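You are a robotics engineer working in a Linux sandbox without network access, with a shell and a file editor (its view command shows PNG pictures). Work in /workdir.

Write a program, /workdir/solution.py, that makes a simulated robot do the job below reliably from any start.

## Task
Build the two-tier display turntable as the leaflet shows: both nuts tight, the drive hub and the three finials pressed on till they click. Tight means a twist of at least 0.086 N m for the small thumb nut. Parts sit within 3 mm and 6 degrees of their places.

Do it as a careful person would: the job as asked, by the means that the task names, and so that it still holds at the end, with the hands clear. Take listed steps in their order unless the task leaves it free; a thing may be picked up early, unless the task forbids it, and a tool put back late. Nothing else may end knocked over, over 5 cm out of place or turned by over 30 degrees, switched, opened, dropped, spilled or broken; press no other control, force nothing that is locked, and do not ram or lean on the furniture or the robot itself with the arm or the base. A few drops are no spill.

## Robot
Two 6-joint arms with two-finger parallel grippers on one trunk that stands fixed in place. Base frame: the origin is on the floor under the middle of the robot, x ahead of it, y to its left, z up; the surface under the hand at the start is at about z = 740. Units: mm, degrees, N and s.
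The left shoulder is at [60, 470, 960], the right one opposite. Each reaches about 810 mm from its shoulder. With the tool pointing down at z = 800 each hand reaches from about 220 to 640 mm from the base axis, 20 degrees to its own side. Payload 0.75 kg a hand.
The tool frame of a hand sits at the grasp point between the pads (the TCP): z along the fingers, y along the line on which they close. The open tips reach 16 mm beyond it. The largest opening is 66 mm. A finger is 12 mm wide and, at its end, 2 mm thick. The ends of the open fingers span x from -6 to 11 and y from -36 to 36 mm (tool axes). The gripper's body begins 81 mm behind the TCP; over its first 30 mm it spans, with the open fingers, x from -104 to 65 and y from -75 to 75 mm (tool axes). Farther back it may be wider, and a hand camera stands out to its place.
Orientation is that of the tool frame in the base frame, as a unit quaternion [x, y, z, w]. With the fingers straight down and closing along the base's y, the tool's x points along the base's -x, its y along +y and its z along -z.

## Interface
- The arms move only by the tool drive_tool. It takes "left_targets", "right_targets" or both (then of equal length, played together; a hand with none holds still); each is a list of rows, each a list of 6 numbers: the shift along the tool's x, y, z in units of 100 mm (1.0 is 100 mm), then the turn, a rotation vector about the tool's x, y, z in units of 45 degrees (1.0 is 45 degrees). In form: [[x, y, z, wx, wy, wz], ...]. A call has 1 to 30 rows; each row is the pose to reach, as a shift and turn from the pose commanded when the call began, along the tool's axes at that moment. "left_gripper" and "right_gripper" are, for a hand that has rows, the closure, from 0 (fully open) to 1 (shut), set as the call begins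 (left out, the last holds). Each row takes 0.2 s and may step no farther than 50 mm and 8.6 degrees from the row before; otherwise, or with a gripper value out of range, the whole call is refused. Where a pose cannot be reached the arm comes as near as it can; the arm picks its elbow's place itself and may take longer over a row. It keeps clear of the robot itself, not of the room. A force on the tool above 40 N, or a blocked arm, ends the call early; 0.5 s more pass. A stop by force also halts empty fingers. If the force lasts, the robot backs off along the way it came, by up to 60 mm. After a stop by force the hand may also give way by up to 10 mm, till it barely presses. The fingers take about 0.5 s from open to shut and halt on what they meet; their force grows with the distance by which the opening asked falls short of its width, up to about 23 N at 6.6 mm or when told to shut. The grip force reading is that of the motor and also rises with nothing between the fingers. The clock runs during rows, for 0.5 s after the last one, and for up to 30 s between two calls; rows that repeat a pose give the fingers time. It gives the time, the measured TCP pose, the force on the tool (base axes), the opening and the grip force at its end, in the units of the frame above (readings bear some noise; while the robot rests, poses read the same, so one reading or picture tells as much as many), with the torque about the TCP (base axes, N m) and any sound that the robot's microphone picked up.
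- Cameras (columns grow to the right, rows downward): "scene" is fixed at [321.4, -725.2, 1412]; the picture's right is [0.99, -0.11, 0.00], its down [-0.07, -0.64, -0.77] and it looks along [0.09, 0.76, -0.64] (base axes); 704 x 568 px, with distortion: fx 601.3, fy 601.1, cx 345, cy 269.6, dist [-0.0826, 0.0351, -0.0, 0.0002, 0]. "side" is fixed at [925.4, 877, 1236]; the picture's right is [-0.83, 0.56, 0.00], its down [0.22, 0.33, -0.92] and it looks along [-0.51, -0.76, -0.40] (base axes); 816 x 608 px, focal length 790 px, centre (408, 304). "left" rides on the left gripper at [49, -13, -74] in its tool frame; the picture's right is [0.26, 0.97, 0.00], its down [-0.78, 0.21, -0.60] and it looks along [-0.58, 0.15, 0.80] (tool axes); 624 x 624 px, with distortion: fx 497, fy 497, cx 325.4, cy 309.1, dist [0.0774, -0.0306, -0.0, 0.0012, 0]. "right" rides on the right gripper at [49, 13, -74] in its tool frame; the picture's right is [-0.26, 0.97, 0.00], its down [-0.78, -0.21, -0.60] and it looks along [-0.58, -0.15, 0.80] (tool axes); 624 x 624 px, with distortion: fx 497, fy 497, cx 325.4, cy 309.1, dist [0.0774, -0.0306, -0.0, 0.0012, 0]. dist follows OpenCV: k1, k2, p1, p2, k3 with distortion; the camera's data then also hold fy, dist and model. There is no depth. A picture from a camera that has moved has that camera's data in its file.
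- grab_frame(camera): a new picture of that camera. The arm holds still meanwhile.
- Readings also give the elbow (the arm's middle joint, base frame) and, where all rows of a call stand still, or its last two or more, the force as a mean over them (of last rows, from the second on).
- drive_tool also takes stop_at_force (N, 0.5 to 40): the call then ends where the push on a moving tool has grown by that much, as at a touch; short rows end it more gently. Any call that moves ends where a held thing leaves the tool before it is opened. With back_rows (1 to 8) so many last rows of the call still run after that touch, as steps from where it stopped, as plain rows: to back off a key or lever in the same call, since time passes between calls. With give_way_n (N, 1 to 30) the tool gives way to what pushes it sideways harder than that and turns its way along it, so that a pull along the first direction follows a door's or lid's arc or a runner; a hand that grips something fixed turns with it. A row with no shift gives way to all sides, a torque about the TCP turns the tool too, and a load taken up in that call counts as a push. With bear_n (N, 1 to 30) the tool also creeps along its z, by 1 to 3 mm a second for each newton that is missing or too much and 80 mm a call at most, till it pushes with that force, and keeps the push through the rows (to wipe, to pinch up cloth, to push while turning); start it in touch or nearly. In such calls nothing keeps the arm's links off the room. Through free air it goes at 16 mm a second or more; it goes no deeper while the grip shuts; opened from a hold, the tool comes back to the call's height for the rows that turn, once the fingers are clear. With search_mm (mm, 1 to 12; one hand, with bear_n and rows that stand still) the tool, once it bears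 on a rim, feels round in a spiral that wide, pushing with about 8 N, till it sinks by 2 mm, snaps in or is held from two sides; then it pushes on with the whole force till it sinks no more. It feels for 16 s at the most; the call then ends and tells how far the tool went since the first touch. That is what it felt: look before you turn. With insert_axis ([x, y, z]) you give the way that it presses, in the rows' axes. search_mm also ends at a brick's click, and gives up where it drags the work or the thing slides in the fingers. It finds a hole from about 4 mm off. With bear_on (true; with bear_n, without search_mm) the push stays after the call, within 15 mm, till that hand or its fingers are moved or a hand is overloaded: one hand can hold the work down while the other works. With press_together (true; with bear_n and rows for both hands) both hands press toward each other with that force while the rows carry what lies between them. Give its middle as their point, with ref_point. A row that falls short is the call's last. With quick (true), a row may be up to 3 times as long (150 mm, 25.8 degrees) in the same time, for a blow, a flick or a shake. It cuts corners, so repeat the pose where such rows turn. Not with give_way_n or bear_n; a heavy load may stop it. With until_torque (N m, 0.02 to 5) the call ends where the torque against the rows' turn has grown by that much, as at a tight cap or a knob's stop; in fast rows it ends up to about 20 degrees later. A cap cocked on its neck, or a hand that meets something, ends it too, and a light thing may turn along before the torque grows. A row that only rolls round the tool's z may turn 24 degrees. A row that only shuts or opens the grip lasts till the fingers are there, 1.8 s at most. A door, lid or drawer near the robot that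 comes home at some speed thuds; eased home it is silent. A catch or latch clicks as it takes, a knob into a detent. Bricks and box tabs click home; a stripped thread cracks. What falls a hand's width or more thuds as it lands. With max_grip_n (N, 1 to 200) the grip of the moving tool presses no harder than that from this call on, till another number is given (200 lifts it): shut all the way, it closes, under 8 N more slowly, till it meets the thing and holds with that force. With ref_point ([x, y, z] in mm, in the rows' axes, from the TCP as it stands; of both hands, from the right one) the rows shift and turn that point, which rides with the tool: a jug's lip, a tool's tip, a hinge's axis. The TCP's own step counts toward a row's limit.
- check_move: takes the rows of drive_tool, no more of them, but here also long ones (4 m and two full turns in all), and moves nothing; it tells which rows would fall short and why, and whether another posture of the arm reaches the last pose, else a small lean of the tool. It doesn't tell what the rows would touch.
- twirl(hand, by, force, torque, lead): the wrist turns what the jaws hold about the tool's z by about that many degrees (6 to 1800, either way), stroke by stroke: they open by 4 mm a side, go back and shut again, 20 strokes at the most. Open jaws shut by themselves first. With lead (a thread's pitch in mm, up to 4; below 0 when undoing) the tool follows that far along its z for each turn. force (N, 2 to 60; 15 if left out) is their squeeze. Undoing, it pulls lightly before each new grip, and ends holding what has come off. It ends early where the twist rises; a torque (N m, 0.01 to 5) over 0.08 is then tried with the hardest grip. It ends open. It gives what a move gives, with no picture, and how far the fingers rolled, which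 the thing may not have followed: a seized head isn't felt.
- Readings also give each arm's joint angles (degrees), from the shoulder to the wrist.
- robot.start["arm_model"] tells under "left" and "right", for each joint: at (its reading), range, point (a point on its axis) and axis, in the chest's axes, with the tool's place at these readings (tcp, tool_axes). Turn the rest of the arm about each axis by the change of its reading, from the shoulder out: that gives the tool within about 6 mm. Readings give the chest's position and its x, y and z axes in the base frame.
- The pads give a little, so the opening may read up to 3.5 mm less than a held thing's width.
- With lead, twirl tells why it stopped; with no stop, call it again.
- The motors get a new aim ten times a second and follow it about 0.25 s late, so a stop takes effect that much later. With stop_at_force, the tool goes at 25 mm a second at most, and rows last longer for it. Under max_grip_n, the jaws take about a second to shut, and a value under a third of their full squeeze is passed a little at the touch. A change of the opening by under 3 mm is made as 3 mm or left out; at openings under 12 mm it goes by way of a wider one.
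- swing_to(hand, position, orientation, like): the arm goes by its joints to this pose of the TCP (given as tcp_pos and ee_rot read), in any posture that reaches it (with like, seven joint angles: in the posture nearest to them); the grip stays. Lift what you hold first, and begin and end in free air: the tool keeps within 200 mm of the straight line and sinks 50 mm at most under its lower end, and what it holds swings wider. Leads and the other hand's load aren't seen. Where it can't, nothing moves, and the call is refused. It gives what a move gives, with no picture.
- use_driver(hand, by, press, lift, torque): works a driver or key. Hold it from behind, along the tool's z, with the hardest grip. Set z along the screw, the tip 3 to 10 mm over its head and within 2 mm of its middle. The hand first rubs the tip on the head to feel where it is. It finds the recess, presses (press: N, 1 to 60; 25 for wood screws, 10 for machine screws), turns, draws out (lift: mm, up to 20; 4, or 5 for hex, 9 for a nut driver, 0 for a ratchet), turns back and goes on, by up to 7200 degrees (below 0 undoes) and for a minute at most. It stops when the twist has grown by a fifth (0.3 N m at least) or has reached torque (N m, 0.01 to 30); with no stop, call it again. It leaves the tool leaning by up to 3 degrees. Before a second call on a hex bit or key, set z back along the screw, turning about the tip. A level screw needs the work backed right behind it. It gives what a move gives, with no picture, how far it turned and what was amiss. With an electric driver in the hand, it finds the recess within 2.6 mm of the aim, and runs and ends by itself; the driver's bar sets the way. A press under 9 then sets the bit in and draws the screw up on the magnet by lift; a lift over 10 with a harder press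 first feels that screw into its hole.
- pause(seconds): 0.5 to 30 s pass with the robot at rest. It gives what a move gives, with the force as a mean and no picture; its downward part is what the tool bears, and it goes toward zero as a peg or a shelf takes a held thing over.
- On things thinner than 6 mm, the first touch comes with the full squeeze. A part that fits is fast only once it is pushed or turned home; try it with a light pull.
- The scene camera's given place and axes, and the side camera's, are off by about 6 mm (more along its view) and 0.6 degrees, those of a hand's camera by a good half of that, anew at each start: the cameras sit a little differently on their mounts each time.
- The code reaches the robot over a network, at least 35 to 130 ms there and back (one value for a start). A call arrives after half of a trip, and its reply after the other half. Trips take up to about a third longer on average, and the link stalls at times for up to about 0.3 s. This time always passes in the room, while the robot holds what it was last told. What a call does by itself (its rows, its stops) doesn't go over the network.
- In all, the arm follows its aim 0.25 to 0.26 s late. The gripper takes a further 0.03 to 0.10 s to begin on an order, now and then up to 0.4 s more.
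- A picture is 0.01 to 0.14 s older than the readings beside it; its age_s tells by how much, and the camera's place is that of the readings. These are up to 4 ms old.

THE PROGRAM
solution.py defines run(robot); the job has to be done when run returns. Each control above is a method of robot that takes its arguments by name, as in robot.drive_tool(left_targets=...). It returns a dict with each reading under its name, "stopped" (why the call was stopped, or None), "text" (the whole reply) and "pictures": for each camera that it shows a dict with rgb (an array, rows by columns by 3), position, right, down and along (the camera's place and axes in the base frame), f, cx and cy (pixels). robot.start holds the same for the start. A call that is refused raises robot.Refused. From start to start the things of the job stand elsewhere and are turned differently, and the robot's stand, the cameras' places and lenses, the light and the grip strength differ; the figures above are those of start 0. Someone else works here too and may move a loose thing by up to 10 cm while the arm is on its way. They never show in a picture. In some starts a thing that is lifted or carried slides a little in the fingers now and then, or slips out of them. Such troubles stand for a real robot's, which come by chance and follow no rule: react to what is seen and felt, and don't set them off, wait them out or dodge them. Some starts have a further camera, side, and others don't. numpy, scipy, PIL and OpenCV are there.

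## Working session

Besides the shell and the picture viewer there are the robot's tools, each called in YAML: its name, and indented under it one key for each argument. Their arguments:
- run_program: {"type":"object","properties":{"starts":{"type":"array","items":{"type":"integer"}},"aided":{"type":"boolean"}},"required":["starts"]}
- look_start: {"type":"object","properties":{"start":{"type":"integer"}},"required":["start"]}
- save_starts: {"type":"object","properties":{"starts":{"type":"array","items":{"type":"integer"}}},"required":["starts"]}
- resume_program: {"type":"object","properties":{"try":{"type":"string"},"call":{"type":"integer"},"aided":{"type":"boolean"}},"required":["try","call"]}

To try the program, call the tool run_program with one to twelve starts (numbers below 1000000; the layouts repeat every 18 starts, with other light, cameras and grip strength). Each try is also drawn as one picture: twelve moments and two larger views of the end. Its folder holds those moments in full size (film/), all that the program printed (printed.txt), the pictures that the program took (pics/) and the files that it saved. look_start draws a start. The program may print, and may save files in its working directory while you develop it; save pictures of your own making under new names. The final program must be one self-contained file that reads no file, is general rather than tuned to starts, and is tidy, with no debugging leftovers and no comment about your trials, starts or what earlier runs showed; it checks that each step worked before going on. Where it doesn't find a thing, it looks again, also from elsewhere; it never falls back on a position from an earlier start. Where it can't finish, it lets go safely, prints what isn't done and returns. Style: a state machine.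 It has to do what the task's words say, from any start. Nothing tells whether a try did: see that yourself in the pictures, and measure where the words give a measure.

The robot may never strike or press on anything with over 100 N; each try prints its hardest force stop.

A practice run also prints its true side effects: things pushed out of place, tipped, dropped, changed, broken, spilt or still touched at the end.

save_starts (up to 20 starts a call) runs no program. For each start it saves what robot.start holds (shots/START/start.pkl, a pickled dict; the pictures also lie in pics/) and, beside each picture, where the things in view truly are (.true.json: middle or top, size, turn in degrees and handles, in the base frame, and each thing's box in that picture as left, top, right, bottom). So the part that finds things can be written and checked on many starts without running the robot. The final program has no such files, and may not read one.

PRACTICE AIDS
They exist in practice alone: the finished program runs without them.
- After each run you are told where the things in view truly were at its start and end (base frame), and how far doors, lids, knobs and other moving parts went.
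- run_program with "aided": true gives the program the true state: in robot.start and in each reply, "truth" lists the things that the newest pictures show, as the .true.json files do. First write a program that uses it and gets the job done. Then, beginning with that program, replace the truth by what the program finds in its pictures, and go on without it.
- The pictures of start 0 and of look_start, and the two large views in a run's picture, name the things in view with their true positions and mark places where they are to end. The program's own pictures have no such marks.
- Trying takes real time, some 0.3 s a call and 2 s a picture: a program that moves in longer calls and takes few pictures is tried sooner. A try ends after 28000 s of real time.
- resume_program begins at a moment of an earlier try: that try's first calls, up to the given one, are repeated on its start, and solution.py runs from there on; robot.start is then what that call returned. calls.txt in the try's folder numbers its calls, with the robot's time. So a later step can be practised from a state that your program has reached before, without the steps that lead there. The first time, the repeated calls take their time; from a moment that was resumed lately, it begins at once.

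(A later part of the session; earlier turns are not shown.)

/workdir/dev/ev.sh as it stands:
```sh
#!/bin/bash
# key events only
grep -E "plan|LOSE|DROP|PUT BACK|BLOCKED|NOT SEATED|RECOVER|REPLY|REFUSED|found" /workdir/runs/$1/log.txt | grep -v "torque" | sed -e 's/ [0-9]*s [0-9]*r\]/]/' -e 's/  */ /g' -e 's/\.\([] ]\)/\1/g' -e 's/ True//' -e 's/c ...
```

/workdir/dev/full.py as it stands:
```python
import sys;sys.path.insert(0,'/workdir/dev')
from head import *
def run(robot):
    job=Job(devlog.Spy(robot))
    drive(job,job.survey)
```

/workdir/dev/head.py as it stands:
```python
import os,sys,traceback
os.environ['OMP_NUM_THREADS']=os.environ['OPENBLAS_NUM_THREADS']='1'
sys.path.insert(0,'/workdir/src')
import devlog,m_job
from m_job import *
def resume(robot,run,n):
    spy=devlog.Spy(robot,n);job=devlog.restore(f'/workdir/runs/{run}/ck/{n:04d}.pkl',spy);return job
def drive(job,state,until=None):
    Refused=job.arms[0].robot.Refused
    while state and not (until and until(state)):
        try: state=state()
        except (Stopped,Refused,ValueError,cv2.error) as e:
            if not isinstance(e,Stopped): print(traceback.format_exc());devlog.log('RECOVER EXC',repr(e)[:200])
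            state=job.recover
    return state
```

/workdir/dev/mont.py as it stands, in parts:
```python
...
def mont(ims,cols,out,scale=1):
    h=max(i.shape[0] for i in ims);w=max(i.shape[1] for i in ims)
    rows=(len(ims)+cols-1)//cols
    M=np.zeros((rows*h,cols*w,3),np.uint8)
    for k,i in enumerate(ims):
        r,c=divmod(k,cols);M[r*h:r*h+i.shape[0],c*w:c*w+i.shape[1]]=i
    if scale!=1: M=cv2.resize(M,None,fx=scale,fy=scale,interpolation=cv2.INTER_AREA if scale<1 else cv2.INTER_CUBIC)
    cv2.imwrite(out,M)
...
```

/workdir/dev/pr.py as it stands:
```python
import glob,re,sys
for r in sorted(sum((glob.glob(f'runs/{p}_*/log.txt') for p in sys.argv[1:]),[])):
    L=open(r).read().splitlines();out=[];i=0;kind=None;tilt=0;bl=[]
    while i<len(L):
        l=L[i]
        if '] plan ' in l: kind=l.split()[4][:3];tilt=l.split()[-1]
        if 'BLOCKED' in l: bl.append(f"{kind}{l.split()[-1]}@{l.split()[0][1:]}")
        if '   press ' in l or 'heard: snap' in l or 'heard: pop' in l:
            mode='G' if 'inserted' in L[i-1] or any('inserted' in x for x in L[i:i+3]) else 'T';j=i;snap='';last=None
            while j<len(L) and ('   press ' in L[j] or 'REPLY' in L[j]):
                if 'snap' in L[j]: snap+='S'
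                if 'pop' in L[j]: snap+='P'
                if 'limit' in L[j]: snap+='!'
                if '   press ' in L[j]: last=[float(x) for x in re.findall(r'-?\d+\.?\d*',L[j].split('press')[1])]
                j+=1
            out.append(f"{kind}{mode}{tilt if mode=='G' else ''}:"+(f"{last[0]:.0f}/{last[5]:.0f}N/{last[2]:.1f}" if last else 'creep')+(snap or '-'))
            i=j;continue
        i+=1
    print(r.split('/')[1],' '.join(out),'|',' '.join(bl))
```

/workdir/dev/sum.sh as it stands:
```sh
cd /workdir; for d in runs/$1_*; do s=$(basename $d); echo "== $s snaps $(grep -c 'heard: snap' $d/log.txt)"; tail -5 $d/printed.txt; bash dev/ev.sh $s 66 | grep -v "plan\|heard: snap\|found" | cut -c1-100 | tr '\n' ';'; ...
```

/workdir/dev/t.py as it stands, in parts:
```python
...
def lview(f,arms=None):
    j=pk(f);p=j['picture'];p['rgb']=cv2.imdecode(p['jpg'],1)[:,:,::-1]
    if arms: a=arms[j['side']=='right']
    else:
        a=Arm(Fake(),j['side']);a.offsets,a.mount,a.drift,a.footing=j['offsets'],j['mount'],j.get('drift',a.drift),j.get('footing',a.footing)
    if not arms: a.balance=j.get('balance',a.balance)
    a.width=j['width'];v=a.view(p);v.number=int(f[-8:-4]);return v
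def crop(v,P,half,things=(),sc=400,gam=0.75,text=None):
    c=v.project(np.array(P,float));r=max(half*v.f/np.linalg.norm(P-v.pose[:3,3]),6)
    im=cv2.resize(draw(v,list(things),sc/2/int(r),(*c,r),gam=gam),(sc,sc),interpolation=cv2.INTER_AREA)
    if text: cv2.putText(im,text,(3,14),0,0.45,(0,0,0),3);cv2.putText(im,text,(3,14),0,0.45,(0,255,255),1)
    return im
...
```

run_program:
  starts: [124,125,126,127,128,129,130,131]

```text
start 124: the program ran to its end; ended at 1569 s after 1263 calls; force stops 0; side effects: none; picture: runs/062_start124/film.png
truly, at the start (base frame, mm): green gear motor middle [523.0, -259.0, 762.0], turned -82.0 degrees; roller bracket middle [344.0, 513.0, 766.0], turned 169.0 degrees; orange roller middle [365.0, 35.0, 762.0], turned 175.0 degrees; roller bracket middle [429.0, 335.0, 766.0], turned -178.0 degrees; orange roller middle [365.0, -23.0, 762.0], turned 175.0 degrees; roller bracket middle [473.0, 318.0, 766.0], turned 49.0 degrees; orange roller middle [365.0, -81.0, 762.0], turned 175.0 degrees; roller bracket middle [320.0, 334.0, 766.0], turned 101.0 degrees; orange roller middle [365.0, -139.0, 762.0], turned 175.0 degrees; black platter middle [528.0, 524.0, 767.0], turned -111.0 degrees; pillar middle [505.0, 40.0, 788.0], turned -90.0 degrees; pillar middle [505.0, -10.0, 788.0], turned -90.0 degrees; pillar middle [505.0, -60.0, 788.0], turned -90.0 degrees; white upper tier middle [595.0, -120.0, 771.0], turned -90.0 degrees; small thumb nut middle [328.0, 233.0, 755.0], turned -22.0 degrees; small thumb nut middle [475.0, 57.0, 755.0], turned -83.0 degrees
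truly, at the end (base frame, mm): green gear motor middle [491.0, 165.0, 779.0], turned -90.0 degrees; roller bracket middle [539.0, 142.0, 778.0], turned -45.0 degrees; orange roller middle [442.0, 141.0, 791.0], turned 133.0 degrees; roller bracket middle [539.0, 238.0, 778.0], turned -135.0 degrees; orange roller middle [539.0, 239.0, 791.0], turned -45.0 degrees; roller bracket middle [443.0, 142.0, 778.0], turned 45.0 degrees; orange roller middle [443.0, 238.0, 791.0], turned -135.0 degrees; roller bracket middle [443.0, 238.0, 778.0], turned 135.0 degrees; orange roller middle [540.0, 141.0, 791.0], turned -135.0 degrees; black platter middle [492.0, 191.0, 813.0], turned -120.0 degrees; pillar middle [492.0, 242.0, 848.0], turned 105.0 degrees; pillar middle [447.0, 165.0, 848.0], turned -79.0 degrees; pillar middle [537.0, 164.0, 848.0], turned -90.0 degrees; white upper tier middle [492.0, 190.0, 883.0], turned 0.0 degrees; small thumb nut middle [519.0, 176.0, 787.0], turned -2.0 degrees; small thumb nut middle [462.0, 176.0, 787.0], turned -60.0 degrees
Done: all parts are in place, both nuts withstood 0.092 N m, and 4 parts clicked.

start 125: the program ran to its end; ended at 1500 s after 1095 calls; force stops 0; side effects: none; picture: runs/062_start125/film.png
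truly, at the start (base frame, mm): green gear motor middle [435.0, -130.0, 767.0], turned 15.0 degrees; roller bracket middle [336.0, 449.0, 766.0], turned -171.0 degrees; orange roller middle [365.0, 135.0, 762.0], turned -155.0 degrees; roller bracket middle [299.0, 232.0, 766.0], turned -119.0 degrees; orange roller middle [365.0, 77.0, 762.0], turned -154.0 degrees; roller bracket middle [492.0, 413.0, 766.0], turned -73.0 degrees; orange roller middle [365.0, 19.0, 762.0], turned -154.0 degrees; roller bracket middle [331.0, 660.0, 766.0], turned -72.0 degrees; orange roller middle [365.0, -39.0, 762.0], turned -154.0 degrees; black platter middle [530.0, 606.0, 769.0], turned 109.0 degrees; pillar middle [505.0, 140.0, 788.0], turned -90.0 degrees; pillar middle [505.0, 90.0, 788.0], turned -90.0 degrees; pillar middle [505.0, 40.0, 788.0], turned -90.0 degrees; white upper tier middle [595.0, -20.0, 771.0], turned -90.0 degrees; small thumb nut middle [314.0, -35.0, 755.0], turned -122.0 degrees; small thumb nut middle [617.0, -112.0, 755.0], turned -66.0 degrees
truly, at the end (base frame, mm): green gear motor middle [490.0, 265.0, 779.0], turned -90.0 degrees; roller bracket middle [442.0, 338.0, 778.0], turned 135.0 degrees; orange roller middle [538.0, 339.0, 791.0], turned 131.0 degrees; roller bracket middle [538.0, 243.0, 778.0], turned -45.0 degrees; orange roller middle [442.0, 338.0, 791.0], turned -135.0 degrees; roller bracket middle [538.0, 339.0, 778.0], turned -135.0 degrees; orange roller middle [442.0, 242.0, 791.0], turned -41.0 degrees; roller bracket middle [442.0, 242.0, 778.0], turned -135.0 degrees; orange roller middle [538.0, 242.0, 791.0], turned -135.0 degrees; black platter middle [491.0, 290.0, 813.0], turned 120.0 degrees; pillar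 middle [446.0, 264.0, 848.0], turned -86.0 degrees; pillar middle [536.0, 264.0, 848.0], turned -59.0 degrees; pillar middle [491.0, 342.0, 848.0], turned -61.0 degrees; white upper tier middle [491.0, 290.0, 883.0], turned 0.0 degrees; small thumb nut middle [461.0, 277.0, 787.0], turned -112.0 degrees; small thumb nut middle [519.0, 277.0, 787.0], turned 65.0 degrees
Done: all parts are in place, both nuts withstood 0.092 N m, and 4 parts clicked.

start 126: the program ran to its end; ended at 1641 s after 1258 calls; force stops 0; side effects: none; picture: runs/062_start126/film.png
truly, at the start (base frame, mm): green gear motor middle [626.0, -85.0, 767.0], turned -101.0 degrees; roller bracket middle [300.0, 208.0, 766.0], turned 138.0 degrees; orange roller middle [365.0, -65.0, 762.0], turned -179.0 degrees; roller bracket middle [361.0, 23.0, 766.0], turned 29.0 degrees; orange roller middle [365.0, -123.0, 762.0], turned -179.0 degrees; roller bracket middle [311.0, 502.0, 766.0], turned 119.0 degrees; orange roller middle [365.0, -181.0, 762.0], turned -179.0 degrees; roller bracket middle [342.0, 236.0, 766.0], turned 29.0 degrees; orange roller middle [365.0, -239.0, 762.0], turned -179.0 degrees; black platter middle [523.0, 445.0, 766.0], turned -32.0 degrees; pillar middle [505.0, -60.0, 788.0], turned -90.0 degrees; pillar middle [505.0, -110.0, 788.0], turned -90.0 degrees; pillar middle [505.0, -160.0, 788.0], turned -90.0 degrees; white upper tier middle [595.0, -220.0, 771.0], turned -90.0 degrees; small thumb nut middle [287.0, 130.0, 755.0], turned 142.0 degrees; small thumb nut middle [587.0, -358.0, 747.0], turned 173.0 degrees
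truly, at the end (base frame, mm): green gear motor middle [490.0, 65.0, 779.0], turned -90.0 degrees; roller bracket middle [537.0, 138.0, 778.0], turned -135.0 degrees; orange roller middle [442.0, 138.0, 791.0], turned -137.0 degrees; roller bracket middle [538.0, 42.0, 778.0], turned 134.0 degrees; orange roller middle [538.0, 42.0, 791.0], turned -139.0 degrees; roller bracket middle [442.0, 139.0, 778.0], turned 135.0 degrees; orange roller middle [537.0, 139.0, 791.0], turned -45.0 degrees; roller bracket middle [441.0, 42.0, 778.0], turned 45.0 degrees; orange roller middle [441.0, 43.0, 791.0], turned -45.0 degrees; black platter middle [490.0, 91.0, 813.0], turned -120.0 degrees; pillar middle [490.0, 143.0, 848.0], turned -92.0 degrees; pillar middle [445.0, 66.0, 848.0], turned -64.0 degrees; pillar middle [535.0, 65.0, 848.0], turned -168.0 degrees; white upper tier middle [490.0, 92.0, 883.0], turned 0.0 degrees; small thumb nut middle [518.0, 76.0, 787.0], turned -31.0 degrees; small thumb nut middle [461.0, 76.0, 787.0], turned -8.0 degrees
Done: all parts are in place, both nuts withstood 0.092 N m, and 4 parts clicked.

start 127: the program ran to its end; ended at 1583 s after 1185 calls; force stops 0; side effects: none; picture: runs/062_start127/film.png
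truly, at the start (base frame, mm): green gear motor middle [310.0, 14.0, 767.0], turned 179.0 degrees; roller bracket middle [357.0, 77.0, 766.0], turned 162.0 degrees; orange roller middle [365.0, -65.0, 762.0], turned 6.0 degrees; roller bracket middle [295.0, 329.0, 766.0], turned -164.0 degrees; orange roller middle [365.0, -123.0, 762.0], turned 6.0 degrees; roller bracket middle [296.0, 425.0, 766.0], turned -82.0 degrees; orange roller middle [365.0, -181.0, 762.0], turned 6.0 degrees; roller bracket middle [344.0, 252.0, 766.0], turned -143.0 degrees; orange roller middle [365.0, -239.0, 762.0], turned 6.0 degrees; black platter middle [517.0, 432.0, 767.0], turned -13.0 degrees; pillar middle [505.0, -60.0, 788.0], turned -90.0 degrees; pillar middle [505.0, -110.0, 788.0], turned -90.0 degrees; pillar middle [505.0, -160.0, 788.0], turned -90.0 degrees; white upper tier middle [595.0, -220.0, 771.0], turned -90.0 degrees; small thumb nut middle [436.0, -326.0, 755.0], turned -45.0 degrees; small thumb nut middle [543.0, -317.0, 755.0], turned -23.0 degrees
truly, at the end (base frame, mm): green gear motor middle [490.0, 65.0, 779.0], turned -90.0 degrees; roller bracket middle [538.0, 42.0, 778.0], turned 135.0 degrees; orange roller middle [443.0, 137.0, 791.0], turned 49.0 degrees; roller bracket middle [442.0, 43.0, 778.0], turned -135.0 degrees; orange roller middle [539.0, 41.0, 791.0], turned -135.0 degrees; roller bracket middle [442.0, 138.0, 778.0], turned -45.0 degrees; orange roller middle [538.0, 137.0, 791.0], turned -44.0 degrees; roller bracket middle [539.0, 138.0, 778.0], turned -135.0 degrees; orange roller middle [442.0, 43.0, 791.0], turned 135.0 degrees; black platter middle [492.0, 90.0, 813.0], turned -119.0 degrees; pillar middle [491.0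, 142.0, 848.0], turned -62.0 degrees; pillar middle [447.0, 63.0, 848.0], turned -62.0 degrees; pillar middle [537.0, 65.0, 848.0], turned -166.0 degrees; white upper tier middle [492.0, 89.0, 883.0], turned 1.0 degrees; small thumb nut middle [519.0, 76.0, 787.0], turned -172.0 degrees; small thumb nut middle [461.0, 76.0, 787.0], turned 116.0 degrees
Done: all parts are in place, both nuts withstood 0.092 N m, and 4 parts clicked.

start 128: the program ran to its end; ended at 1540 s after 1241 calls; force stops 0; side effects: none; picture: runs/062_start128/film.png
truly, at the start (base frame, mm): green gear motor middle [540.0, -36.0, 767.0], turned -90.0 degrees; roller bracket middle [242.0, 32.0, 766.0], turned 30.0 degrees; orange roller middle [315.0, -15.0, 762.0], turned 174.0 degrees; roller bracket middle [340.0, 509.0, 766.0], turned -2.0 degrees; orange roller middle [315.0, -73.0, 762.0], turned 174.0 degrees; roller bracket middle [271.0, 388.0, 766.0], turned -174.0 degrees; orange roller middle [315.0, -131.0, 762.0], turned 174.0 degrees; roller bracket middle [307.0, 288.0, 766.0], turned 88.0 degrees; orange roller middle [315.0, -189.0, 762.0], turned 174.0 degrees; black platter middle [534.0, 397.0, 771.0], turned 158.0 degrees; pillar middle [455.0, -10.0, 788.0], turned -90.0 degrees; pillar middle [455.0, -60.0, 788.0], turned -90.0 degrees; pillar middle [455.0, -110.0, 788.0], turned -90.0 degrees; white upper tier middle [545.0, -170.0, 771.0], turned -90.0 degrees; small thumb nut middle [376.0, 11.0, 755.0], turned 146.0 degrees; small thumb nut middle [391.0, -22.0, 755.0], turned 8.0 degrees
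truly, at the end (base frame, mm): green gear motor middle [441.0, 115.0, 779.0], turned -90.0 degrees; roller bracket middle [392.0, 188.0, 778.0], turned -45.0 degrees; orange roller middle [488.0, 187.0, 791.0], turned -40.0 degrees; roller bracket middle [488.0, 92.0, 778.0], turned -45.0 degrees; orange roller middle [489.0, 91.0, 791.0], turned -167.0 degrees; roller bracket middle [488.0, 188.0, 778.0], turned -135.0 degrees; orange roller middle [392.0, 188.0, 791.0], turned -140.0 degrees; roller bracket middle [392.0, 92.0, 778.0], turned 45.0 degrees; orange roller middle [392.0, 92.0, 791.0], turned -44.0 degrees; black platter middle [440.0, 139.0, 813.0], turned 120.0 degrees; pillar middle [440.0, 191.0, 848.0], turned -76.0 degrees; pillar middle [486.0, 113.0, 848.0], turned -88.0 degrees; pillar middle [396.0, 113.0, 848.0], turned -62.0 degrees; white upper tier middle [440.0, 139.0, 883.0], turned 0.0 degrees; small thumb nut middle [469.0, 126.0, 787.0], turned 138.0 degrees; small thumb nut middle [412.0, 126.0, 787.0], turned 52.0 degrees
Done: all parts are in place, both nuts withstood 0.092 N m, and 4 parts clicked.

start 129: the program ran to its end; ended at 1645 s after 1267 calls; force stops 0; side effects: none; picture: runs/062_start129/film.png
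truly, at the start (base frame, mm): green gear motor middle [644.0, 144.0, 767.0], turned 69.0 degrees; roller bracket middle [316.0, 148.0, 766.0], turned -68.0 degrees; orange roller middle [365.0, -15.0, 762.0], turned -178.0 degrees; roller bracket middle [297.0, 478.0, 766.0], turned 58.0 degrees; orange roller middle [365.0, -73.0, 762.0], turned -178.0 degrees; roller bracket middle [410.0, 597.0, 749.0], turned 5.0 degrees; orange roller middle [365.0, -131.0, 762.0], turned -178.0 degrees; roller bracket middle [395.0, 306.0, 766.0], turned 173.0 degrees; orange roller middle [365.0, -189.0, 762.0], turned -178.0 degrees; black platter middle [564.0, 464.0, 768.0], turned 142.0 degrees; pillar middle [505.0, -10.0, 788.0], turned -90.0 degrees; pillar middle [505.0, -60.0, 788.0], turned -90.0 degrees; pillar middle [505.0, -110.0, 788.0], turned -90.0 degrees; white upper tier middle [595.0, -170.0, 771.0], turned -90.0 degrees; small thumb nut middle [463.0, -31.0, 755.0], turned -156.0 degrees; small thumb nut middle [360.0, 151.0, 755.0], turned 19.0 degrees
truly, at the end (base frame, mm): green gear motor middle [489.0, 115.0, 779.0], turned -90.0 degrees; roller bracket middle [537.0, 188.0, 778.0], turned -135.0 degrees; orange roller middle [537.0, 188.0, 791.0], turned 133.0 degrees; roller bracket middle [441.0, 92.0, 778.0], turned 45.0 degrees; orange roller middle [441.0, 188.0, 791.0], turned -135.0 degrees; roller bracket middle [537.0, 91.0, 778.0], turned 135.0 degrees; orange roller middle [538.0, 91.0, 791.0], turned -135.0 degrees; roller bracket middle [441.0, 188.0, 778.0], turned 135.0 degrees; orange roller middle [441.0, 92.0, 791.0], turned 133.0 degrees; black platter middle [488.0, 139.0, 813.0], turned 121.0 degrees; pillar middle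 [488.0, 191.0, 848.0], turned -73.0 degrees; pillar middle [533.0, 114.0, 848.0], turned -89.0 degrees; pillar middle [443.0, 113.0, 848.0], turned -88.0 degrees; white upper tier middle [488.0, 139.0, 883.0], turned 1.0 degrees; small thumb nut middle [518.0, 126.0, 787.0], turned -116.0 degrees; small thumb nut middle [460.0, 126.0, 787.0], turned 38.0 degrees
Done: all parts are in place, both nuts withstood 0.092 N m, and 4 parts clicked.

start 130: the program ran to its end; ended at 1480 s after 1090 calls; force stops 0; side effects: none; picture: runs/062_start130/film.png
truly, at the start (base frame, mm): green gear motor middle [540.0, 64.0, 767.0], turned -90.0 degrees; roller bracket middle [584.0, 257.0, 766.0], turned -67.0 degrees; orange roller middle [315.0, 85.0, 762.0], turned 177.0 degrees; roller bracket middle [410.0, 432.0, 766.0], turned -56.0 degrees; orange roller middle [315.0, 27.0, 762.0], turned 177.0 degrees; roller bracket middle [277.0, 342.0, 766.0], turned 90.0 degrees; orange roller middle [315.0, -31.0, 762.0], turned 177.0 degrees; roller bracket middle [327.0, 648.0, 766.0], turned -173.0 degrees; orange roller middle [315.0, -89.0, 762.0], turned 177.0 degrees; black platter middle [471.0, 609.0, 766.0], turned 10.0 degrees; pillar middle [455.0, 90.0, 788.0], turned -90.0 degrees; pillar middle [455.0, 40.0, 788.0], turned -90.0 degrees; pillar middle [455.0, -10.0, 788.0], turned -90.0 degrees; white upper tier middle [545.0, -70.0, 771.0], turned -90.0 degrees; small thumb nut middle [408.0, 88.0, 755.0], turned -23.0 degrees; small thumb nut middle [356.0, -70.0, 755.0], turned 6.0 degrees
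truly, at the end (base frame, mm): green gear motor middle [440.0, 214.0, 779.0], turned -90.0 degrees; roller bracket middle [488.0, 288.0, 778.0], turned -135.0 degrees; orange roller middle [393.0, 287.0, 791.0], turned 125.0 degrees; roller bracket middle [488.0, 192.0, 778.0], turned -45.0 degrees; orange roller middle [391.0, 191.0, 791.0], turned 0.0 degrees; roller bracket middle [392.0, 191.0, 778.0], turned 45.0 degrees; orange roller middle [489.0, 288.0, 791.0], turned 140.0 degrees; roller bracket middle [392.0, 288.0, 778.0], turned 135.0 degrees; orange roller middle [489.0, 191.0, 791.0], turned -154.0 degrees; black platter middle [442.0, 240.0, 813.0], turned 0.0 degrees; pillar middle [397.0, 214.0, 848.0], turned -89.0 degrees; pillar middle [442.0, 292.0, 848.0], turned -76.0 degrees; pillar middle [487.0, 214.0, 848.0], turned -74.0 degrees; white upper tier middle [442.0, 240.0, 883.0], turned 0.0 degrees; small thumb nut middle [469.0, 226.0, 787.0], turned -13.0 degrees; small thumb nut middle [411.0, 226.0, 787.0], turned 120.0 degrees
Done: all parts are in place, both nuts withstood 0.092 N m, and 4 parts clicked.

start 131: the program ran to its end; ended at 1686 s after 1259 calls; force stops 0; side effects: none; picture: runs/062_start131/film.png
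truly, at the start (base frame, mm): green gear motor middle [658.0, 217.0, 767.0], turned -109.0 degrees; roller bracket middle [362.0, 123.0, 766.0], turned -180.0 degrees; orange roller middle [365.0, 35.0, 762.0], turned -176.0 degrees; roller bracket middle [361.0, 581.0, 766.0], turned 108.0 degrees; orange roller middle [365.0, -23.0, 762.0], turned -176.0 degrees; roller bracket middle [442.0, 311.0, 766.0], turned -23.0 degrees; orange roller middle [365.0, -81.0, 762.0], turned -176.0 degrees; roller bracket middle [326.0, 432.0, 766.0], turned 150.0 degrees; orange roller middle [365.0, -139.0, 762.0], turned -176.0 degrees; black platter middle [562.0, 517.0, 768.0], turned 34.0 degrees; pillar middle [505.0, 40.0, 788.0], turned -90.0 degrees; pillar middle [505.0, -10.0, 788.0], turned -90.0 degrees; pillar middle [505.0, -60.0, 788.0], turned -90.0 degrees; white upper tier middle [595.0, -120.0, 771.0], turned -90.0 degrees; small thumb nut middle [343.0, 184.0, 755.0], turned 15.0 degrees; small thumb nut middle [358.0, -176.0, 755.0], turned 52.0 degrees
truly, at the end (base frame, mm): green gear motor middle [489.0, 165.0, 779.0], turned -90.0 degrees; roller bracket middle [441.0, 238.0, 778.0], turned 135.0 degrees; orange roller middle [441.0, 142.0, 791.0], turned -44.0 degrees; roller bracket middle [441.0, 142.0, 778.0], turned 44.0 degrees; orange roller middle [538.0, 238.0, 791.0], turned -45.0 degrees; roller bracket middle [537.0, 142.0, 778.0], turned 135.0 degrees; orange roller middle [538.0, 141.0, 791.0], turned -135.0 degrees; roller bracket middle [538.0, 238.0, 778.0], turned 45.0 degrees; orange roller middle [441.0, 238.0, 791.0], turned 45.0 degrees; black platter middle [490.0, 189.0, 813.0], turned 0.0 degrees; pillar middle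 [535.0, 163.0, 848.0], turned -77.0 degrees; pillar middle [490.0, 241.0, 848.0], turned -75.0 degrees; pillar middle [445.0, 164.0, 848.0], turned 136.0 degrees; white upper tier middle [490.0, 189.0, 883.0], turned -1.0 degrees; small thumb nut middle [460.0, 176.0, 787.0], turned 8.0 degrees; small thumb nut middle [518.0, 176.0, 787.0], turned -53.0 degrees
Done: all parts are in place, both nuts withstood 0.092 N m, and 4 parts clicked.
```

```bash
cd /workdir && export OMP_NUM_THREADS=1 && cp bak/solution_062.py solution.py; bash dev/sum.sh 062 2>&1 | cut -c1-700; for s in 128 130; do bash dev/ev.sh 062_start$s | grep "plan platter"; done
```

```text
== 062_start124 snaps 4
Done: all parts are in place, both nuts withstood 0.092 N m, and 4 parts clicked.
[73] LOSE finial [617 101 757];[338] BLOCKED 12.0;[839] BLOCKED 5.2;
== 062_start125 snaps 4
Done: all parts are in place, both nuts withstood 0.092 N m, and 4 parts clicked.
[108] LOSE motor [426 45 769];
== 062_start126 snaps 4
Done: all parts are in place, both nuts withstood 0.092 N m, and 4 parts clicked.
[346] BLOCKED 9.4;
== 062_start127 snaps 4
Done: all parts are in place, both nuts withstood 0.092 N m, and 4 parts clicked.
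[78] REPLY drive_tool stopped in row 4 (left hand): the held thing left the tool; the commanded pose;[78] RECOVER;[80] LOSE motor [321 11 831];
== 062_start128 snaps 4
Done: all parts are in place, both nuts withstood 0.092 N m, and 4 parts clicked.
[486] BLOCKED 8.3;
== 062_start129 snaps 4
Done: all parts are in place, both nuts withstood 0.092 N m, and 4 parts clicked.
[88] DROP GRASP;
== 062_start130 snaps 4
Done: all parts are in place, both nuts withstood 0.092 N m, and 4 parts clicked.

== 062_start131 snaps 4
Done: all parts are in place, both nuts withstood 0.092 N m, and 4 parts clicked.

062_start124 hubG30:16/14N/0.5S finT:creepS finG5:16/21N/0.9- finT:20/24N/1.2S finG5:20/21N/0.7- finT:20/26N/0.9S | nut12.0@338 rol5.2@839
062_start125 hubG20:20/21N/0.3S finT:creepS finG40:6/6N/0.5S finG45:16/21N/0.4- finT:20/24N/0.7S | 
062_start126 hubG5:20/19N/0.5S finG40:20/22N/0.8- finT:20/24N/0.8S finG25:13/21N/1.0- finT:16/19N/0.7S finG5:20/20N/1.1S | nut9.4@346
062_start127 hubG5:13/18N/0.8S finG45:10/14N/0.7S finG30:20/21N/0.6- finT:16/22N/1.1S finT:creepS | 
062_start128 hubG15:20/20N/0.5- hubT:16/19N/0.3S finG5:20/20N/0.8- finT:20/30N/0.3S finG5:20/21N/0.7- finT:24/24N/0.7S finG40:20/22N/1.0- finT:24/24N/1.7S | hub8.3@486
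062_start129 hubG5:16/20N/0.3S finT:creepS finG5:20/29N/0.8- finT:24/27N/0.9S finG10:20/27N/0.4- finT:13/22N/0.2S | 
062_start130 hubG5:16/18N/0.5S finG5:16/18N/0.7S finT:creepS finG25:10/13N/0.3S | 
062_start131 hubG5:16/17N/0.5S finG5:16/22N/1.1- finT:13/22N/0.2S finG5:13/17N/0.5S finT:creepS | 
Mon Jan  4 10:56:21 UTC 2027
[826] plan platter [536 405 770] left to [444 146 804] 0.0 0.0 tilt 0
[748] plan platter [473 609 767] left to [441 240 805] 0.1 0.0 tilt 4
```

```bash
cd /workdir && export OMP_NUM_THREADS=1 && cat > dev/z.py <<'E'
from t import *
ims=[]
for run,n,P in (('062_start128',826,(492,97,790)),('062_start130',748,(391,192,790))):
    fs=[f for f in sorted(glob.glob(f'runs/{run}/views/*.pkl')) if n-14<int(f[-8:-4])<n+4]
    for f in fs[-3:]:
        v=lview(f);ims.append(crop(v,P,35,sc=400,text=f[5:]))
mont(ims,3,'/tmp/a.png')
E
python dev/z.py; bash dev/ev.sh 062_start127 63 140; bash dev/ev.sh 062_start129 63 140 | grep -v "\[63\] found"
```

```text
[78] REPLY drive_tool stopped in row 4 (left hand): the held thing left the tool; the commanded pose is now th
[78] RECOVER
[80] LOSE motor [321 11 831]
[93] found motor [315 16 771] [ -0 -0 -97]
[93] plan motor [315 16 771] left to [490 72 765] 0.4 1.1 tilt 5
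[130] plan nut [ 433 -329 756] right to [518 72 784] 4.2 6.6 tilt 40
[69] found bracket [407 591 749] [ 5 -124 -126]
[77] found finial [ 279 -233 759] [-0 -0 -9]
[77] plan motor [639 137 767] left to [330 216 750] False 7.9 13.2 tilt 35
[88] DROP GRASP
[99] found motor [636 135 768] [ 0 -0 160]
[99] plan motor [636 135 768] left to [330 216 750] False 12.6 13.2 tilt 35
[127] plan motor [330 205 768] left to [484 119 762] 0.0 0.4 tilt 0
```

View /tmp/a.png

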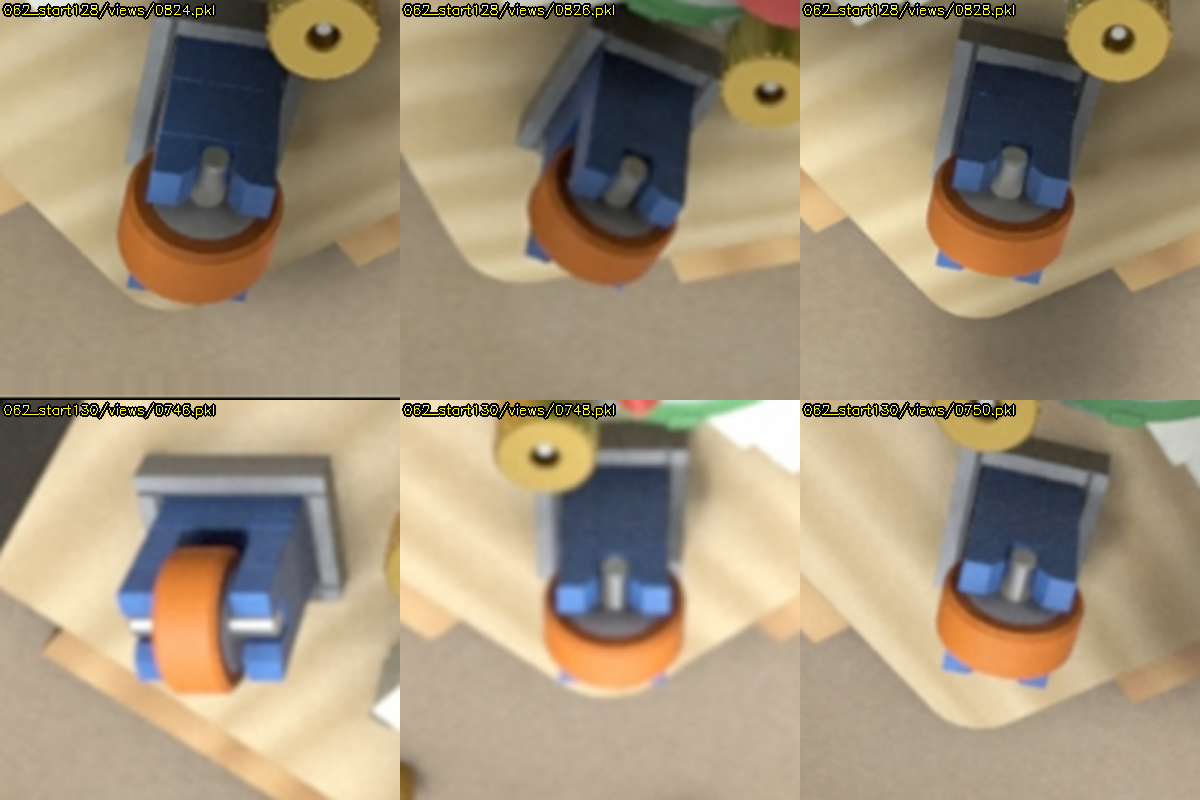

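```bash
cd /workdir && cp dev/full.py solution.py
```

```text
(no output)
```

run_program:
  starts: [132,133,134,135,136,137,138,139]

```text
start 132: the program ran to its end; ended at 1578 s after 1183 calls; force stops 0; side effects: none; picture: runs/063_start132/film.png
truly, at the start (base frame, mm): green gear motor middle [590.0, -36.0, 767.0], turned -90.0 degrees; roller bracket middle [420.0, 281.0, 766.0], turned 178.0 degrees; orange roller middle [365.0, -15.0, 762.0], turned 133.0 degrees; roller bracket middle [321.0, 337.0, 766.0], turned 74.0 degrees; orange roller middle [365.0, -73.0, 762.0], turned 133.0 degrees; roller bracket middle [336.0, 260.0, 766.0], turned -61.0 degrees; orange roller middle [365.0, -131.0, 762.0], turned 133.0 degrees; roller bracket middle [308.0, 476.0, 766.0], turned 116.0 degrees; orange roller middle [365.0, -189.0, 762.0], turned 133.0 degrees; black platter middle [503.0, 403.0, 771.0], turned 95.0 degrees; pillar middle [505.0, -10.0, 788.0], turned -90.0 degrees; pillar middle [505.0, -60.0, 788.0], turned -90.0 degrees; pillar middle [505.0, -110.0, 788.0], turned -90.0 degrees; white upper tier middle [595.0, -170.0, 771.0], turned -90.0 degrees; small thumb nut middle [466.0, -117.0, 755.0], turned -65.0 degrees; small thumb nut middle [285.0, -49.0, 755.0], turned 65.0 degrees
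truly, at the end (base frame, mm): green gear motor middle [489.0, 115.0, 779.0], turned -91.0 degrees; roller bracket middle [538.0, 92.0, 778.0], turned 135.0 degrees; orange roller middle [442.0, 188.0, 791.0], turned -136.0 degrees; roller bracket middle [538.0, 188.0, 778.0], turned 45.0 degrees; orange roller middle [539.0, 188.0, 791.0], turned -45.0 degrees; roller bracket middle [442.0, 188.0, 778.0], turned -45.0 degrees; orange roller middle [538.0, 91.0, 791.0], turned -136.0 degrees; roller bracket middle [441.0, 92.0, 778.0], turned 45.0 degrees; orange roller middle [442.0, 93.0, 791.0], turned -46.0 degrees; black platter middle [491.0, 139.0, 813.0], turned 119.0 degrees; pillar middle [492.0, 191.0, 848.0], turned -75.0 degrees; pillar middle [535.0, 112.0, 848.0], turned -91.0 degrees; pillar middle [445.0, 114.0, 848.0], turned -147.0 degrees; white upper tier middle [491.0, 139.0, 883.0], turned -1.0 degrees; small thumb nut middle [461.0, 126.0, 787.0], turned -21.0 degrees; small thumb nut middle [519.0, 126.0, 787.0], turned 99.0 degrees
Done: all parts are in place, both nuts withstood 0.092 N m, and 4 parts clicked.

start 133: the program ran to its end; ended at 1613 s after 1253 calls; force stops 0; side effects: none; picture: runs/063_start133/film.png
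truly, at the start (base frame, mm): green gear motor middle [639.0, 219.0, 767.0], turned -77.0 degrees; roller bracket middle [313.0, 508.0, 766.0], turned -49.0 degrees; orange roller middle [365.0, 35.0, 762.0], turned -173.0 degrees; roller bracket middle [455.0, 351.0, 766.0], turned 131.0 degrees; orange roller middle [365.0, -23.0, 762.0], turned -173.0 degrees; roller bracket middle [296.0, 290.0, 766.0], turned 72.0 degrees; orange roller middle [365.0, -81.0, 762.0], turned -173.0 degrees; roller bracket middle [578.0, 333.0, 766.0], turned -92.0 degrees; orange roller middle [365.0, -139.0, 762.0], turned -173.0 degrees; black platter middle [551.0, 515.0, 768.0], turned -157.0 degrees; pillar middle [505.0, 40.0, 788.0], turned -90.0 degrees; pillar middle [505.0, -10.0, 788.0], turned -90.0 degrees; pillar middle [505.0, -60.0, 788.0], turned -90.0 degrees; white upper tier middle [595.0, -120.0, 771.0], turned -90.0 degrees; small thumb nut middle [310.0, 15.0, 755.0], turned -73.0 degrees; small thumb nut middle [434.0, 39.0, 755.0], turned 31.0 degrees
truly, at the end (base frame, mm): green gear motor middle [490.0, 164.0, 779.0], turned -90.0 degrees; roller bracket middle [539.0, 238.0, 778.0], turned -135.0 degrees; orange roller middle [442.0, 142.0, 791.0], turned 112.0 degrees; roller bracket middle [442.0, 238.0, 778.0], turned 135.0 degrees; orange roller middle [540.0, 238.0, 791.0], turned -45.0 degrees; roller bracket middle [538.0, 141.0, 778.0], turned 135.0 degrees; orange roller middle [443.0, 238.0, 791.0], turned -135.0 degrees; roller bracket middle [442.0, 142.0, 778.0], turned -135.0 degrees; orange roller middle [539.0, 141.0, 791.0], turned 53.0 degrees; black platter middle [491.0, 190.0, 813.0], turned 118.0 degrees; pillar middle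 [446.0, 165.0, 848.0], turned -79.0 degrees; pillar middle [493.0, 242.0, 848.0], turned -74.0 degrees; pillar middle [536.0, 162.0, 848.0], turned -64.0 degrees; white upper tier middle [492.0, 190.0, 883.0], turned -2.0 degrees; small thumb nut middle [519.0, 176.0, 787.0], turned -52.0 degrees; small thumb nut middle [461.0, 176.0, 787.0], turned 5.0 degrees
Done: all parts are in place, both nuts withstood 0.092 N m, and 4 parts clicked.

start 134: the program ran to its end; ended at 1327 s after 1045 calls; force stops 0; side effects: none; picture: runs/063_start134/film.png
truly, at the start (base frame, mm): green gear motor middle [590.0, 114.0, 767.0], turned -90.0 degrees; roller bracket middle [619.0, 384.0, 766.0], turned 107.0 degrees; orange roller middle [365.0, 135.0, 762.0], turned -170.0 degrees; roller bracket middle [364.0, 335.0, 766.0], turned 81.0 degrees; orange roller middle [365.0, 77.0, 762.0], turned -170.0 degrees; roller bracket middle [372.0, 516.0, 766.0], turned -170.0 degrees; orange roller middle [365.0, 19.0, 762.0], turned -170.0 degrees; roller bracket middle [352.0, 573.0, 766.0], turned -54.0 degrees; orange roller middle [365.0, -39.0, 762.0], turned -170.0 degrees; black platter middle [499.0, 676.0, 765.0], turned 98.0 degrees; pillar middle [505.0, 140.0, 788.0], turned -90.0 degrees; pillar middle [505.0, 90.0, 788.0], turned -90.0 degrees; pillar middle [505.0, 40.0, 788.0], turned -90.0 degrees; white upper tier middle [595.0, -20.0, 771.0], turned -90.0 degrees; small thumb nut middle [297.0, 305.0, 755.0], turned -16.0 degrees; small thumb nut middle [366.0, 178.0, 755.0], turned -127.0 degrees
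truly, at the end (base frame, mm): green gear motor middle [490.0, 266.0, 779.0], turned -90.0 degrees; roller bracket middle [442.0, 339.0, 778.0], turned 135.0 degrees; orange roller middle [538.0, 242.0, 791.0], turned 46.0 degrees; roller bracket middle [539.0, 338.0, 778.0], turned 45.0 degrees; orange roller middle [442.0, 339.0, 791.0], turned 46.0 degrees; roller bracket middle [538.0, 243.0, 778.0], turned 135.0 degrees; orange roller middle [539.0, 339.0, 791.0], turned 145.0 degrees; roller bracket middle [442.0, 242.0, 778.0], turned -135.0 degrees; orange roller middle [442.0, 243.0, 791.0], turned -45.0 degrees; black platter middle [489.0, 291.0, 813.0], turned -1.0 degrees; pillar middle [533.0, 265.0, 848.0], turned -74.0 degrees; pillar middle [489.0, 343.0, 848.0], turned -61.0 degrees; pillar middle [443.0, 266.0, 848.0], turned -76.0 degrees; white upper tier middle [488.0, 291.0, 883.0], turned -1.0 degrees; small thumb nut middle [461.0, 276.0, 787.0], turned -30.0 degrees; small thumb nut middle [518.0, 276.0, 787.0], turned -128.0 degrees
Done: all parts are in place, both nuts withstood 0.092 N m, and 4 parts clicked.

start 135: the program ran to its end; ended at 1663 s after 1303 calls; force stops 0; side effects: none; picture: runs/063_start135/film.png
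truly, at the start (base frame, mm): green gear motor middle [571.0, -34.0, 767.0], turned -166.0 degrees; roller bracket middle [339.0, 443.0, 766.0], turned -4.0 degrees; orange roller middle [365.0, -15.0, 762.0], turned 166.0 degrees; roller bracket middle [627.0, 282.0, 766.0], turned 150.0 degrees; orange roller middle [365.0, -73.0, 762.0], turned 166.0 degrees; roller bracket middle [324.0, 488.0, 766.0], turned 87.0 degrees; orange roller middle [365.0, -131.0, 762.0], turned 166.0 degrees; roller bracket middle [306.0, 384.0, 766.0], turned -95.0 degrees; orange roller middle [365.0, -189.0, 762.0], turned 166.0 degrees; black platter middle [519.0, 467.0, 768.0], turned -92.0 degrees; pillar middle [505.0, -10.0, 788.0], turned -90.0 degrees; pillar middle [505.0, -60.0, 788.0], turned -90.0 degrees; pillar middle [505.0, -110.0, 788.0], turned -90.0 degrees; white upper tier middle [595.0, -170.0, 771.0], turned -90.0 degrees; small thumb nut middle [320.0, -224.0, 755.0], turned -101.0 degrees; small thumb nut middle [481.0, -221.0, 755.0], turned 21.0 degrees
truly, at the end (base frame, mm): green gear motor middle [488.0, 115.0, 779.0], turned -90.0 degrees; roller bracket middle [537.0, 189.0, 778.0], turned 45.0 degrees; orange roller middle [537.0, 188.0, 791.0], turned 133.0 degrees; roller bracket middle [537.0, 92.0, 778.0], turned 135.0 degrees; orange roller middle [442.0, 188.0, 791.0], turned -135.0 degrees; roller bracket middle [441.0, 92.0, 778.0], turned 45.0 degrees; orange roller middle [538.0, 92.0, 791.0], turned -135.0 degrees; roller bracket middle [441.0, 188.0, 778.0], turned -45.0 degrees; orange roller middle [441.0, 92.0, 791.0], turned 134.0 degrees; black platter middle [489.0, 139.0, 813.0], turned -121.0 degrees; pillar middle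 [489.0, 191.0, 848.0], turned -76.0 degrees; pillar middle [533.0, 113.0, 848.0], turned -89.0 degrees; pillar middle [443.0, 113.0, 848.0], turned -90.0 degrees; white upper tier middle [489.0, 139.0, 883.0], turned 0.0 degrees; small thumb nut middle [460.0, 126.0, 787.0], turned 64.0 degrees; small thumb nut middle [518.0, 126.0, 787.0], turned 10.0 degrees
Done: all parts are in place, both nuts withstood 0.092 N m, and 4 parts clicked.

start 136: the program ran to its end; ended at 1842 s after 1422 calls; force stops 0; side effects: none; picture: runs/063_start136/film.png
truly, at the start (base frame, mm): green gear motor middle [618.0, -157.0, 767.0], turned -173.0 degrees; roller bracket middle [367.0, 336.0, 766.0], turned 125.0 degrees; orange roller middle [365.0, -165.0, 762.0], turned 173.0 degrees; roller bracket middle [479.0, 364.0, 766.0], turned 119.0 degrees; orange roller middle [365.0, -223.0, 762.0], turned 173.0 degrees; roller bracket middle [551.0, 118.0, 766.0], turned 107.0 degrees; orange roller middle [365.0, -281.0, 762.0], turned 173.0 degrees; roller bracket middle [410.0, 390.0, 766.0], turned -123.0 degrees; orange roller middle [365.0, -339.0, 762.0], turned 173.0 degrees; black platter middle [530.0, 235.0, 771.0], turned -90.0 degrees; pillar middle [505.0, -160.0, 788.0], turned -90.0 degrees; pillar middle [505.0, -210.0, 788.0], turned -90.0 degrees; pillar middle [505.0, -260.0, 788.0], turned -90.0 degrees; white upper tier middle [595.0, -320.0, 771.0], turned -90.0 degrees; small thumb nut middle [367.0, -12.0, 755.0], turned -119.0 degrees; small thumb nut middle [611.0, -59.0, 755.0], turned 69.0 degrees
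truly, at the end (base frame, mm): green gear motor middle [489.0, -35.0, 779.0], turned -90.0 degrees; roller bracket middle [538.0, -58.0, 778.0], turned -45.0 degrees; orange roller middle [538.0, 38.0, 791.0], turned 133.0 degrees; roller bracket middle [441.0, -58.0, 778.0], turned 45.0 degrees; orange roller middle [442.0, 38.0, 791.0], turned -135.0 degrees; roller bracket middle [537.0, 38.0, 778.0], turned 45.0 degrees; orange roller middle [537.0, -58.0, 791.0], turned 45.0 degrees; roller bracket middle [441.0, 38.0, 778.0], turned 135.0 degrees; orange roller middle [442.0, -58.0, 791.0], turned -44.0 degrees; black platter middle [490.0, -11.0, 813.0], turned -120.0 degrees; pillar middle [490.0, 41.0, 848.0], turned -91.0 degrees; pillar middle [535.0, -37.0, 848.0], turned -74.0 degrees; pillar middle [445.0, -36.0, 848.0], turned -76.0 degrees; white upper tier middle [490.0, -11.0, 883.0], turned -1.0 degrees; small thumb nut middle [460.0, -24.0, 787.0], turned -132.0 degrees; small thumb nut middle [518.0, -24.0, 787.0], turned 51.0 degrees
Done: all parts are in place, both nuts withstood 0.092 N m, and 4 parts clicked.

start 137: the program ran to its end; ended at 1605 s after 1183 calls; force stops 0; side effects: none; picture: runs/063_start137/film.png
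truly, at the start (base frame, mm): green gear motor middle [443.0, -176.0, 767.0], turned 128.0 degrees; roller bracket middle [495.0, 315.0, 766.0], turned -16.0 degrees; orange roller middle [365.0, 35.0, 762.0], turned 92.0 degrees; roller bracket middle [298.0, 567.0, 766.0], turned -35.0 degrees; orange roller middle [365.0, -23.0, 762.0], turned 92.0 degrees; roller bracket middle [368.0, 293.0, 766.0], turned -16.0 degrees; orange roller middle [365.0, -81.0, 762.0], turned 92.0 degrees; roller bracket middle [421.0, 345.0, 766.0], turned -161.0 degrees; orange roller middle [365.0, -139.0, 762.0], turned 92.0 degrees; black platter middle [519.0, 541.0, 767.0], turned 151.0 degrees; pillar middle [505.0, 40.0, 788.0], turned -90.0 degrees; pillar middle [505.0, -10.0, 788.0], turned -90.0 degrees; pillar middle [505.0, -60.0, 788.0], turned -90.0 degrees; white upper tier middle [595.0, -120.0, 771.0], turned -90.0 degrees; small thumb nut middle [289.0, -130.0, 755.0], turned -171.0 degrees; small thumb nut middle [447.0, 14.0, 755.0], turned -96.0 degrees
truly, at the end (base frame, mm): green gear motor middle [489.0, 165.0, 779.0], turned -90.0 degrees; roller bracket middle [442.0, 238.0, 778.0], turned -45.0 degrees; orange roller middle [442.0, 141.0, 791.0], turned -45.0 degrees; roller bracket middle [538.0, 238.0, 778.0], turned -135.0 degrees; orange roller middle [539.0, 238.0, 791.0], turned -45.0 degrees; roller bracket middle [538.0, 142.0, 778.0], turned -45.0 degrees; orange roller middle [539.0, 141.0, 791.0], turned -136.0 degrees; roller bracket middle [442.0, 142.0, 778.0], turned -135.0 degrees; orange roller middle [443.0, 238.0, 791.0], turned 45.0 degrees; black platter middle [490.0, 190.0, 813.0], turned 120.0 degrees; pillar middle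 [446.0, 164.0, 848.0], turned -91.0 degrees; pillar middle [535.0, 164.0, 848.0], turned -61.0 degrees; pillar middle [490.0, 242.0, 848.0], turned -93.0 degrees; white upper tier middle [491.0, 190.0, 883.0], turned 0.0 degrees; small thumb nut middle [518.0, 176.0, 787.0], turned 115.0 degrees; small thumb nut middle [461.0, 176.0, 787.0], turned -179.0 degrees
Done: all parts are in place, both nuts withstood 0.092 N m, and 4 parts clicked.

start 138: the program ran to its end; ended at 1573 s after 1216 calls; force stops 0; side effects: none; picture: runs/063_start138/film.png
truly, at the start (base frame, mm): green gear motor middle [530.0, -254.0, 764.0], turned 9.0 degrees; roller bracket middle [361.0, 131.0, 766.0], turned -31.0 degrees; orange roller middle [365.0, 35.0, 762.0], turned 170.0 degrees; roller bracket middle [385.0, 360.0, 766.0], turned 101.0 degrees; orange roller middle [365.0, -23.0, 762.0], turned 170.0 degrees; roller bracket middle [324.0, 421.0, 766.0], turned 123.0 degrees; orange roller middle [365.0, -81.0, 762.0], turned 170.0 degrees; roller bracket middle [516.0, 329.0, 766.0], turned -91.0 degrees; orange roller middle [365.0, -139.0, 762.0], turned 170.0 degrees; black platter middle [527.0, 544.0, 766.0], turned -19.0 degrees; pillar middle [505.0, 40.0, 788.0], turned -90.0 degrees; pillar middle [505.0, -10.0, 788.0], turned -90.0 degrees; pillar middle [505.0, -60.0, 788.0], turned -90.0 degrees; white upper tier middle [595.0, -120.0, 771.0], turned -90.0 degrees; small thumb nut middle [579.0, 41.0, 755.0], turned -40.0 degrees; small thumb nut middle [659.0, 168.0, 755.0], turned -170.0 degrees
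truly, at the end (base frame, mm): green gear motor middle [490.0, 165.0, 779.0], turned -90.0 degrees; roller bracket middle [442.0, 238.0, 778.0], turned -45.0 degrees; orange roller middle [538.0, 239.0, 791.0], turned -45.0 degrees; roller bracket middle [538.0, 238.0, 778.0], turned 45.0 degrees; orange roller middle [538.0, 141.0, 791.0], turned 74.0 degrees; roller bracket middle [442.0, 142.0, 778.0], turned 45.0 degrees; orange roller middle [442.0, 143.0, 791.0], turned 131.0 degrees; roller bracket middle [538.0, 142.0, 778.0], turned -45.0 degrees; orange roller middle [442.0, 237.0, 791.0], turned 45.0 degrees; black platter middle [490.0, 189.0, 813.0], turned -120.0 degrees; pillar middle [446.0, 163.0, 848.0], turned -90.0 degrees; pillar middle [491.0, 241.0, 848.0], turned -72.0 degrees; pillar middle [536.0, 163.0, 848.0], turned -88.0 degrees; white upper tier middle [491.0, 190.0, 883.0], turned 0.0 degrees; small thumb nut middle [461.0, 176.0, 787.0], turned -141.0 degrees; small thumb nut middle [518.0, 176.0, 787.0], turned 105.0 degrees
Done: all parts are in place, both nuts withstood 0.092 N m, and 4 parts clicked.

start 139: the program ran to its end; ended at 1589 s after 1225 calls; force stops 0; side effects: none; picture: runs/063_start139/film.png
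truly, at the start (base frame, mm): green gear motor middle [612.0, 81.0, 767.0], turned -90.0 degrees; roller bracket middle [377.0, 301.0, 766.0], turned -170.0 degrees; orange roller middle [415.0, 85.0, 762.0], turned 175.0 degrees; roller bracket middle [648.0, 400.0, 766.0], turned -172.0 degrees; orange roller middle [415.0, 27.0, 762.0], turned 175.0 degrees; roller bracket middle [377.0, 237.0, 766.0], turned -121.0 degrees; orange roller middle [415.0, -31.0, 762.0], turned 175.0 degrees; roller bracket middle [369.0, 379.0, 766.0], turned -21.0 degrees; orange roller middle [415.0, -89.0, 762.0], turned 175.0 degrees; black platter middle [573.0, 604.0, 766.0], turned 127.0 degrees; pillar middle [555.0, 90.0, 788.0], turned -90.0 degrees; pillar middle [555.0, 40.0, 788.0], turned -90.0 degrees; pillar middle [555.0, -10.0, 788.0], turned -90.0 degrees; white upper tier middle [645.0, -70.0, 771.0], turned -90.0 degrees; small thumb nut middle [699.0, 301.0, 755.0], turned 156.0 degrees; small thumb nut middle [558.0, -187.0, 755.0], turned 54.0 degrees
truly, at the end (base frame, mm): green gear motor middle [540.0, 214.0, 779.0], turned -90.0 degrees; roller bracket middle [493.0, 288.0, 778.0], turned 135.0 degrees; orange roller middle [589.0, 287.0, 791.0], turned -45.0 degrees; roller bracket middle [589.0, 192.0, 778.0], turned -45.0 degrees; orange roller middle [493.0, 288.0, 791.0], turned 55.0 degrees; roller bracket middle [492.0, 191.0, 778.0], turned -135.0 degrees; orange roller middle [589.0, 191.0, 791.0], turned 50.0 degrees; roller bracket middle [589.0, 287.0, 778.0], turned -135.0 degrees; orange roller middle [493.0, 192.0, 791.0], turned 135.0 degrees; black platter middle [541.0, 238.0, 813.0], turned 119.0 degrees; pillar middle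 [542.0, 290.0, 848.0], turned 130.0 degrees; pillar middle [496.0, 213.0, 848.0], turned -77.0 degrees; pillar middle [585.0, 211.0, 848.0], turned -90.0 degrees; white upper tier middle [541.0, 238.0, 883.0], turned -1.0 degrees; small thumb nut middle [511.0, 226.0, 787.0], turned -133.0 degrees; small thumb nut middle [569.0, 226.0, 787.0], turned 103.0 degrees
Done: all parts are in place, both nuts withstood 0.092 N m, and 4 parts clicked.
```

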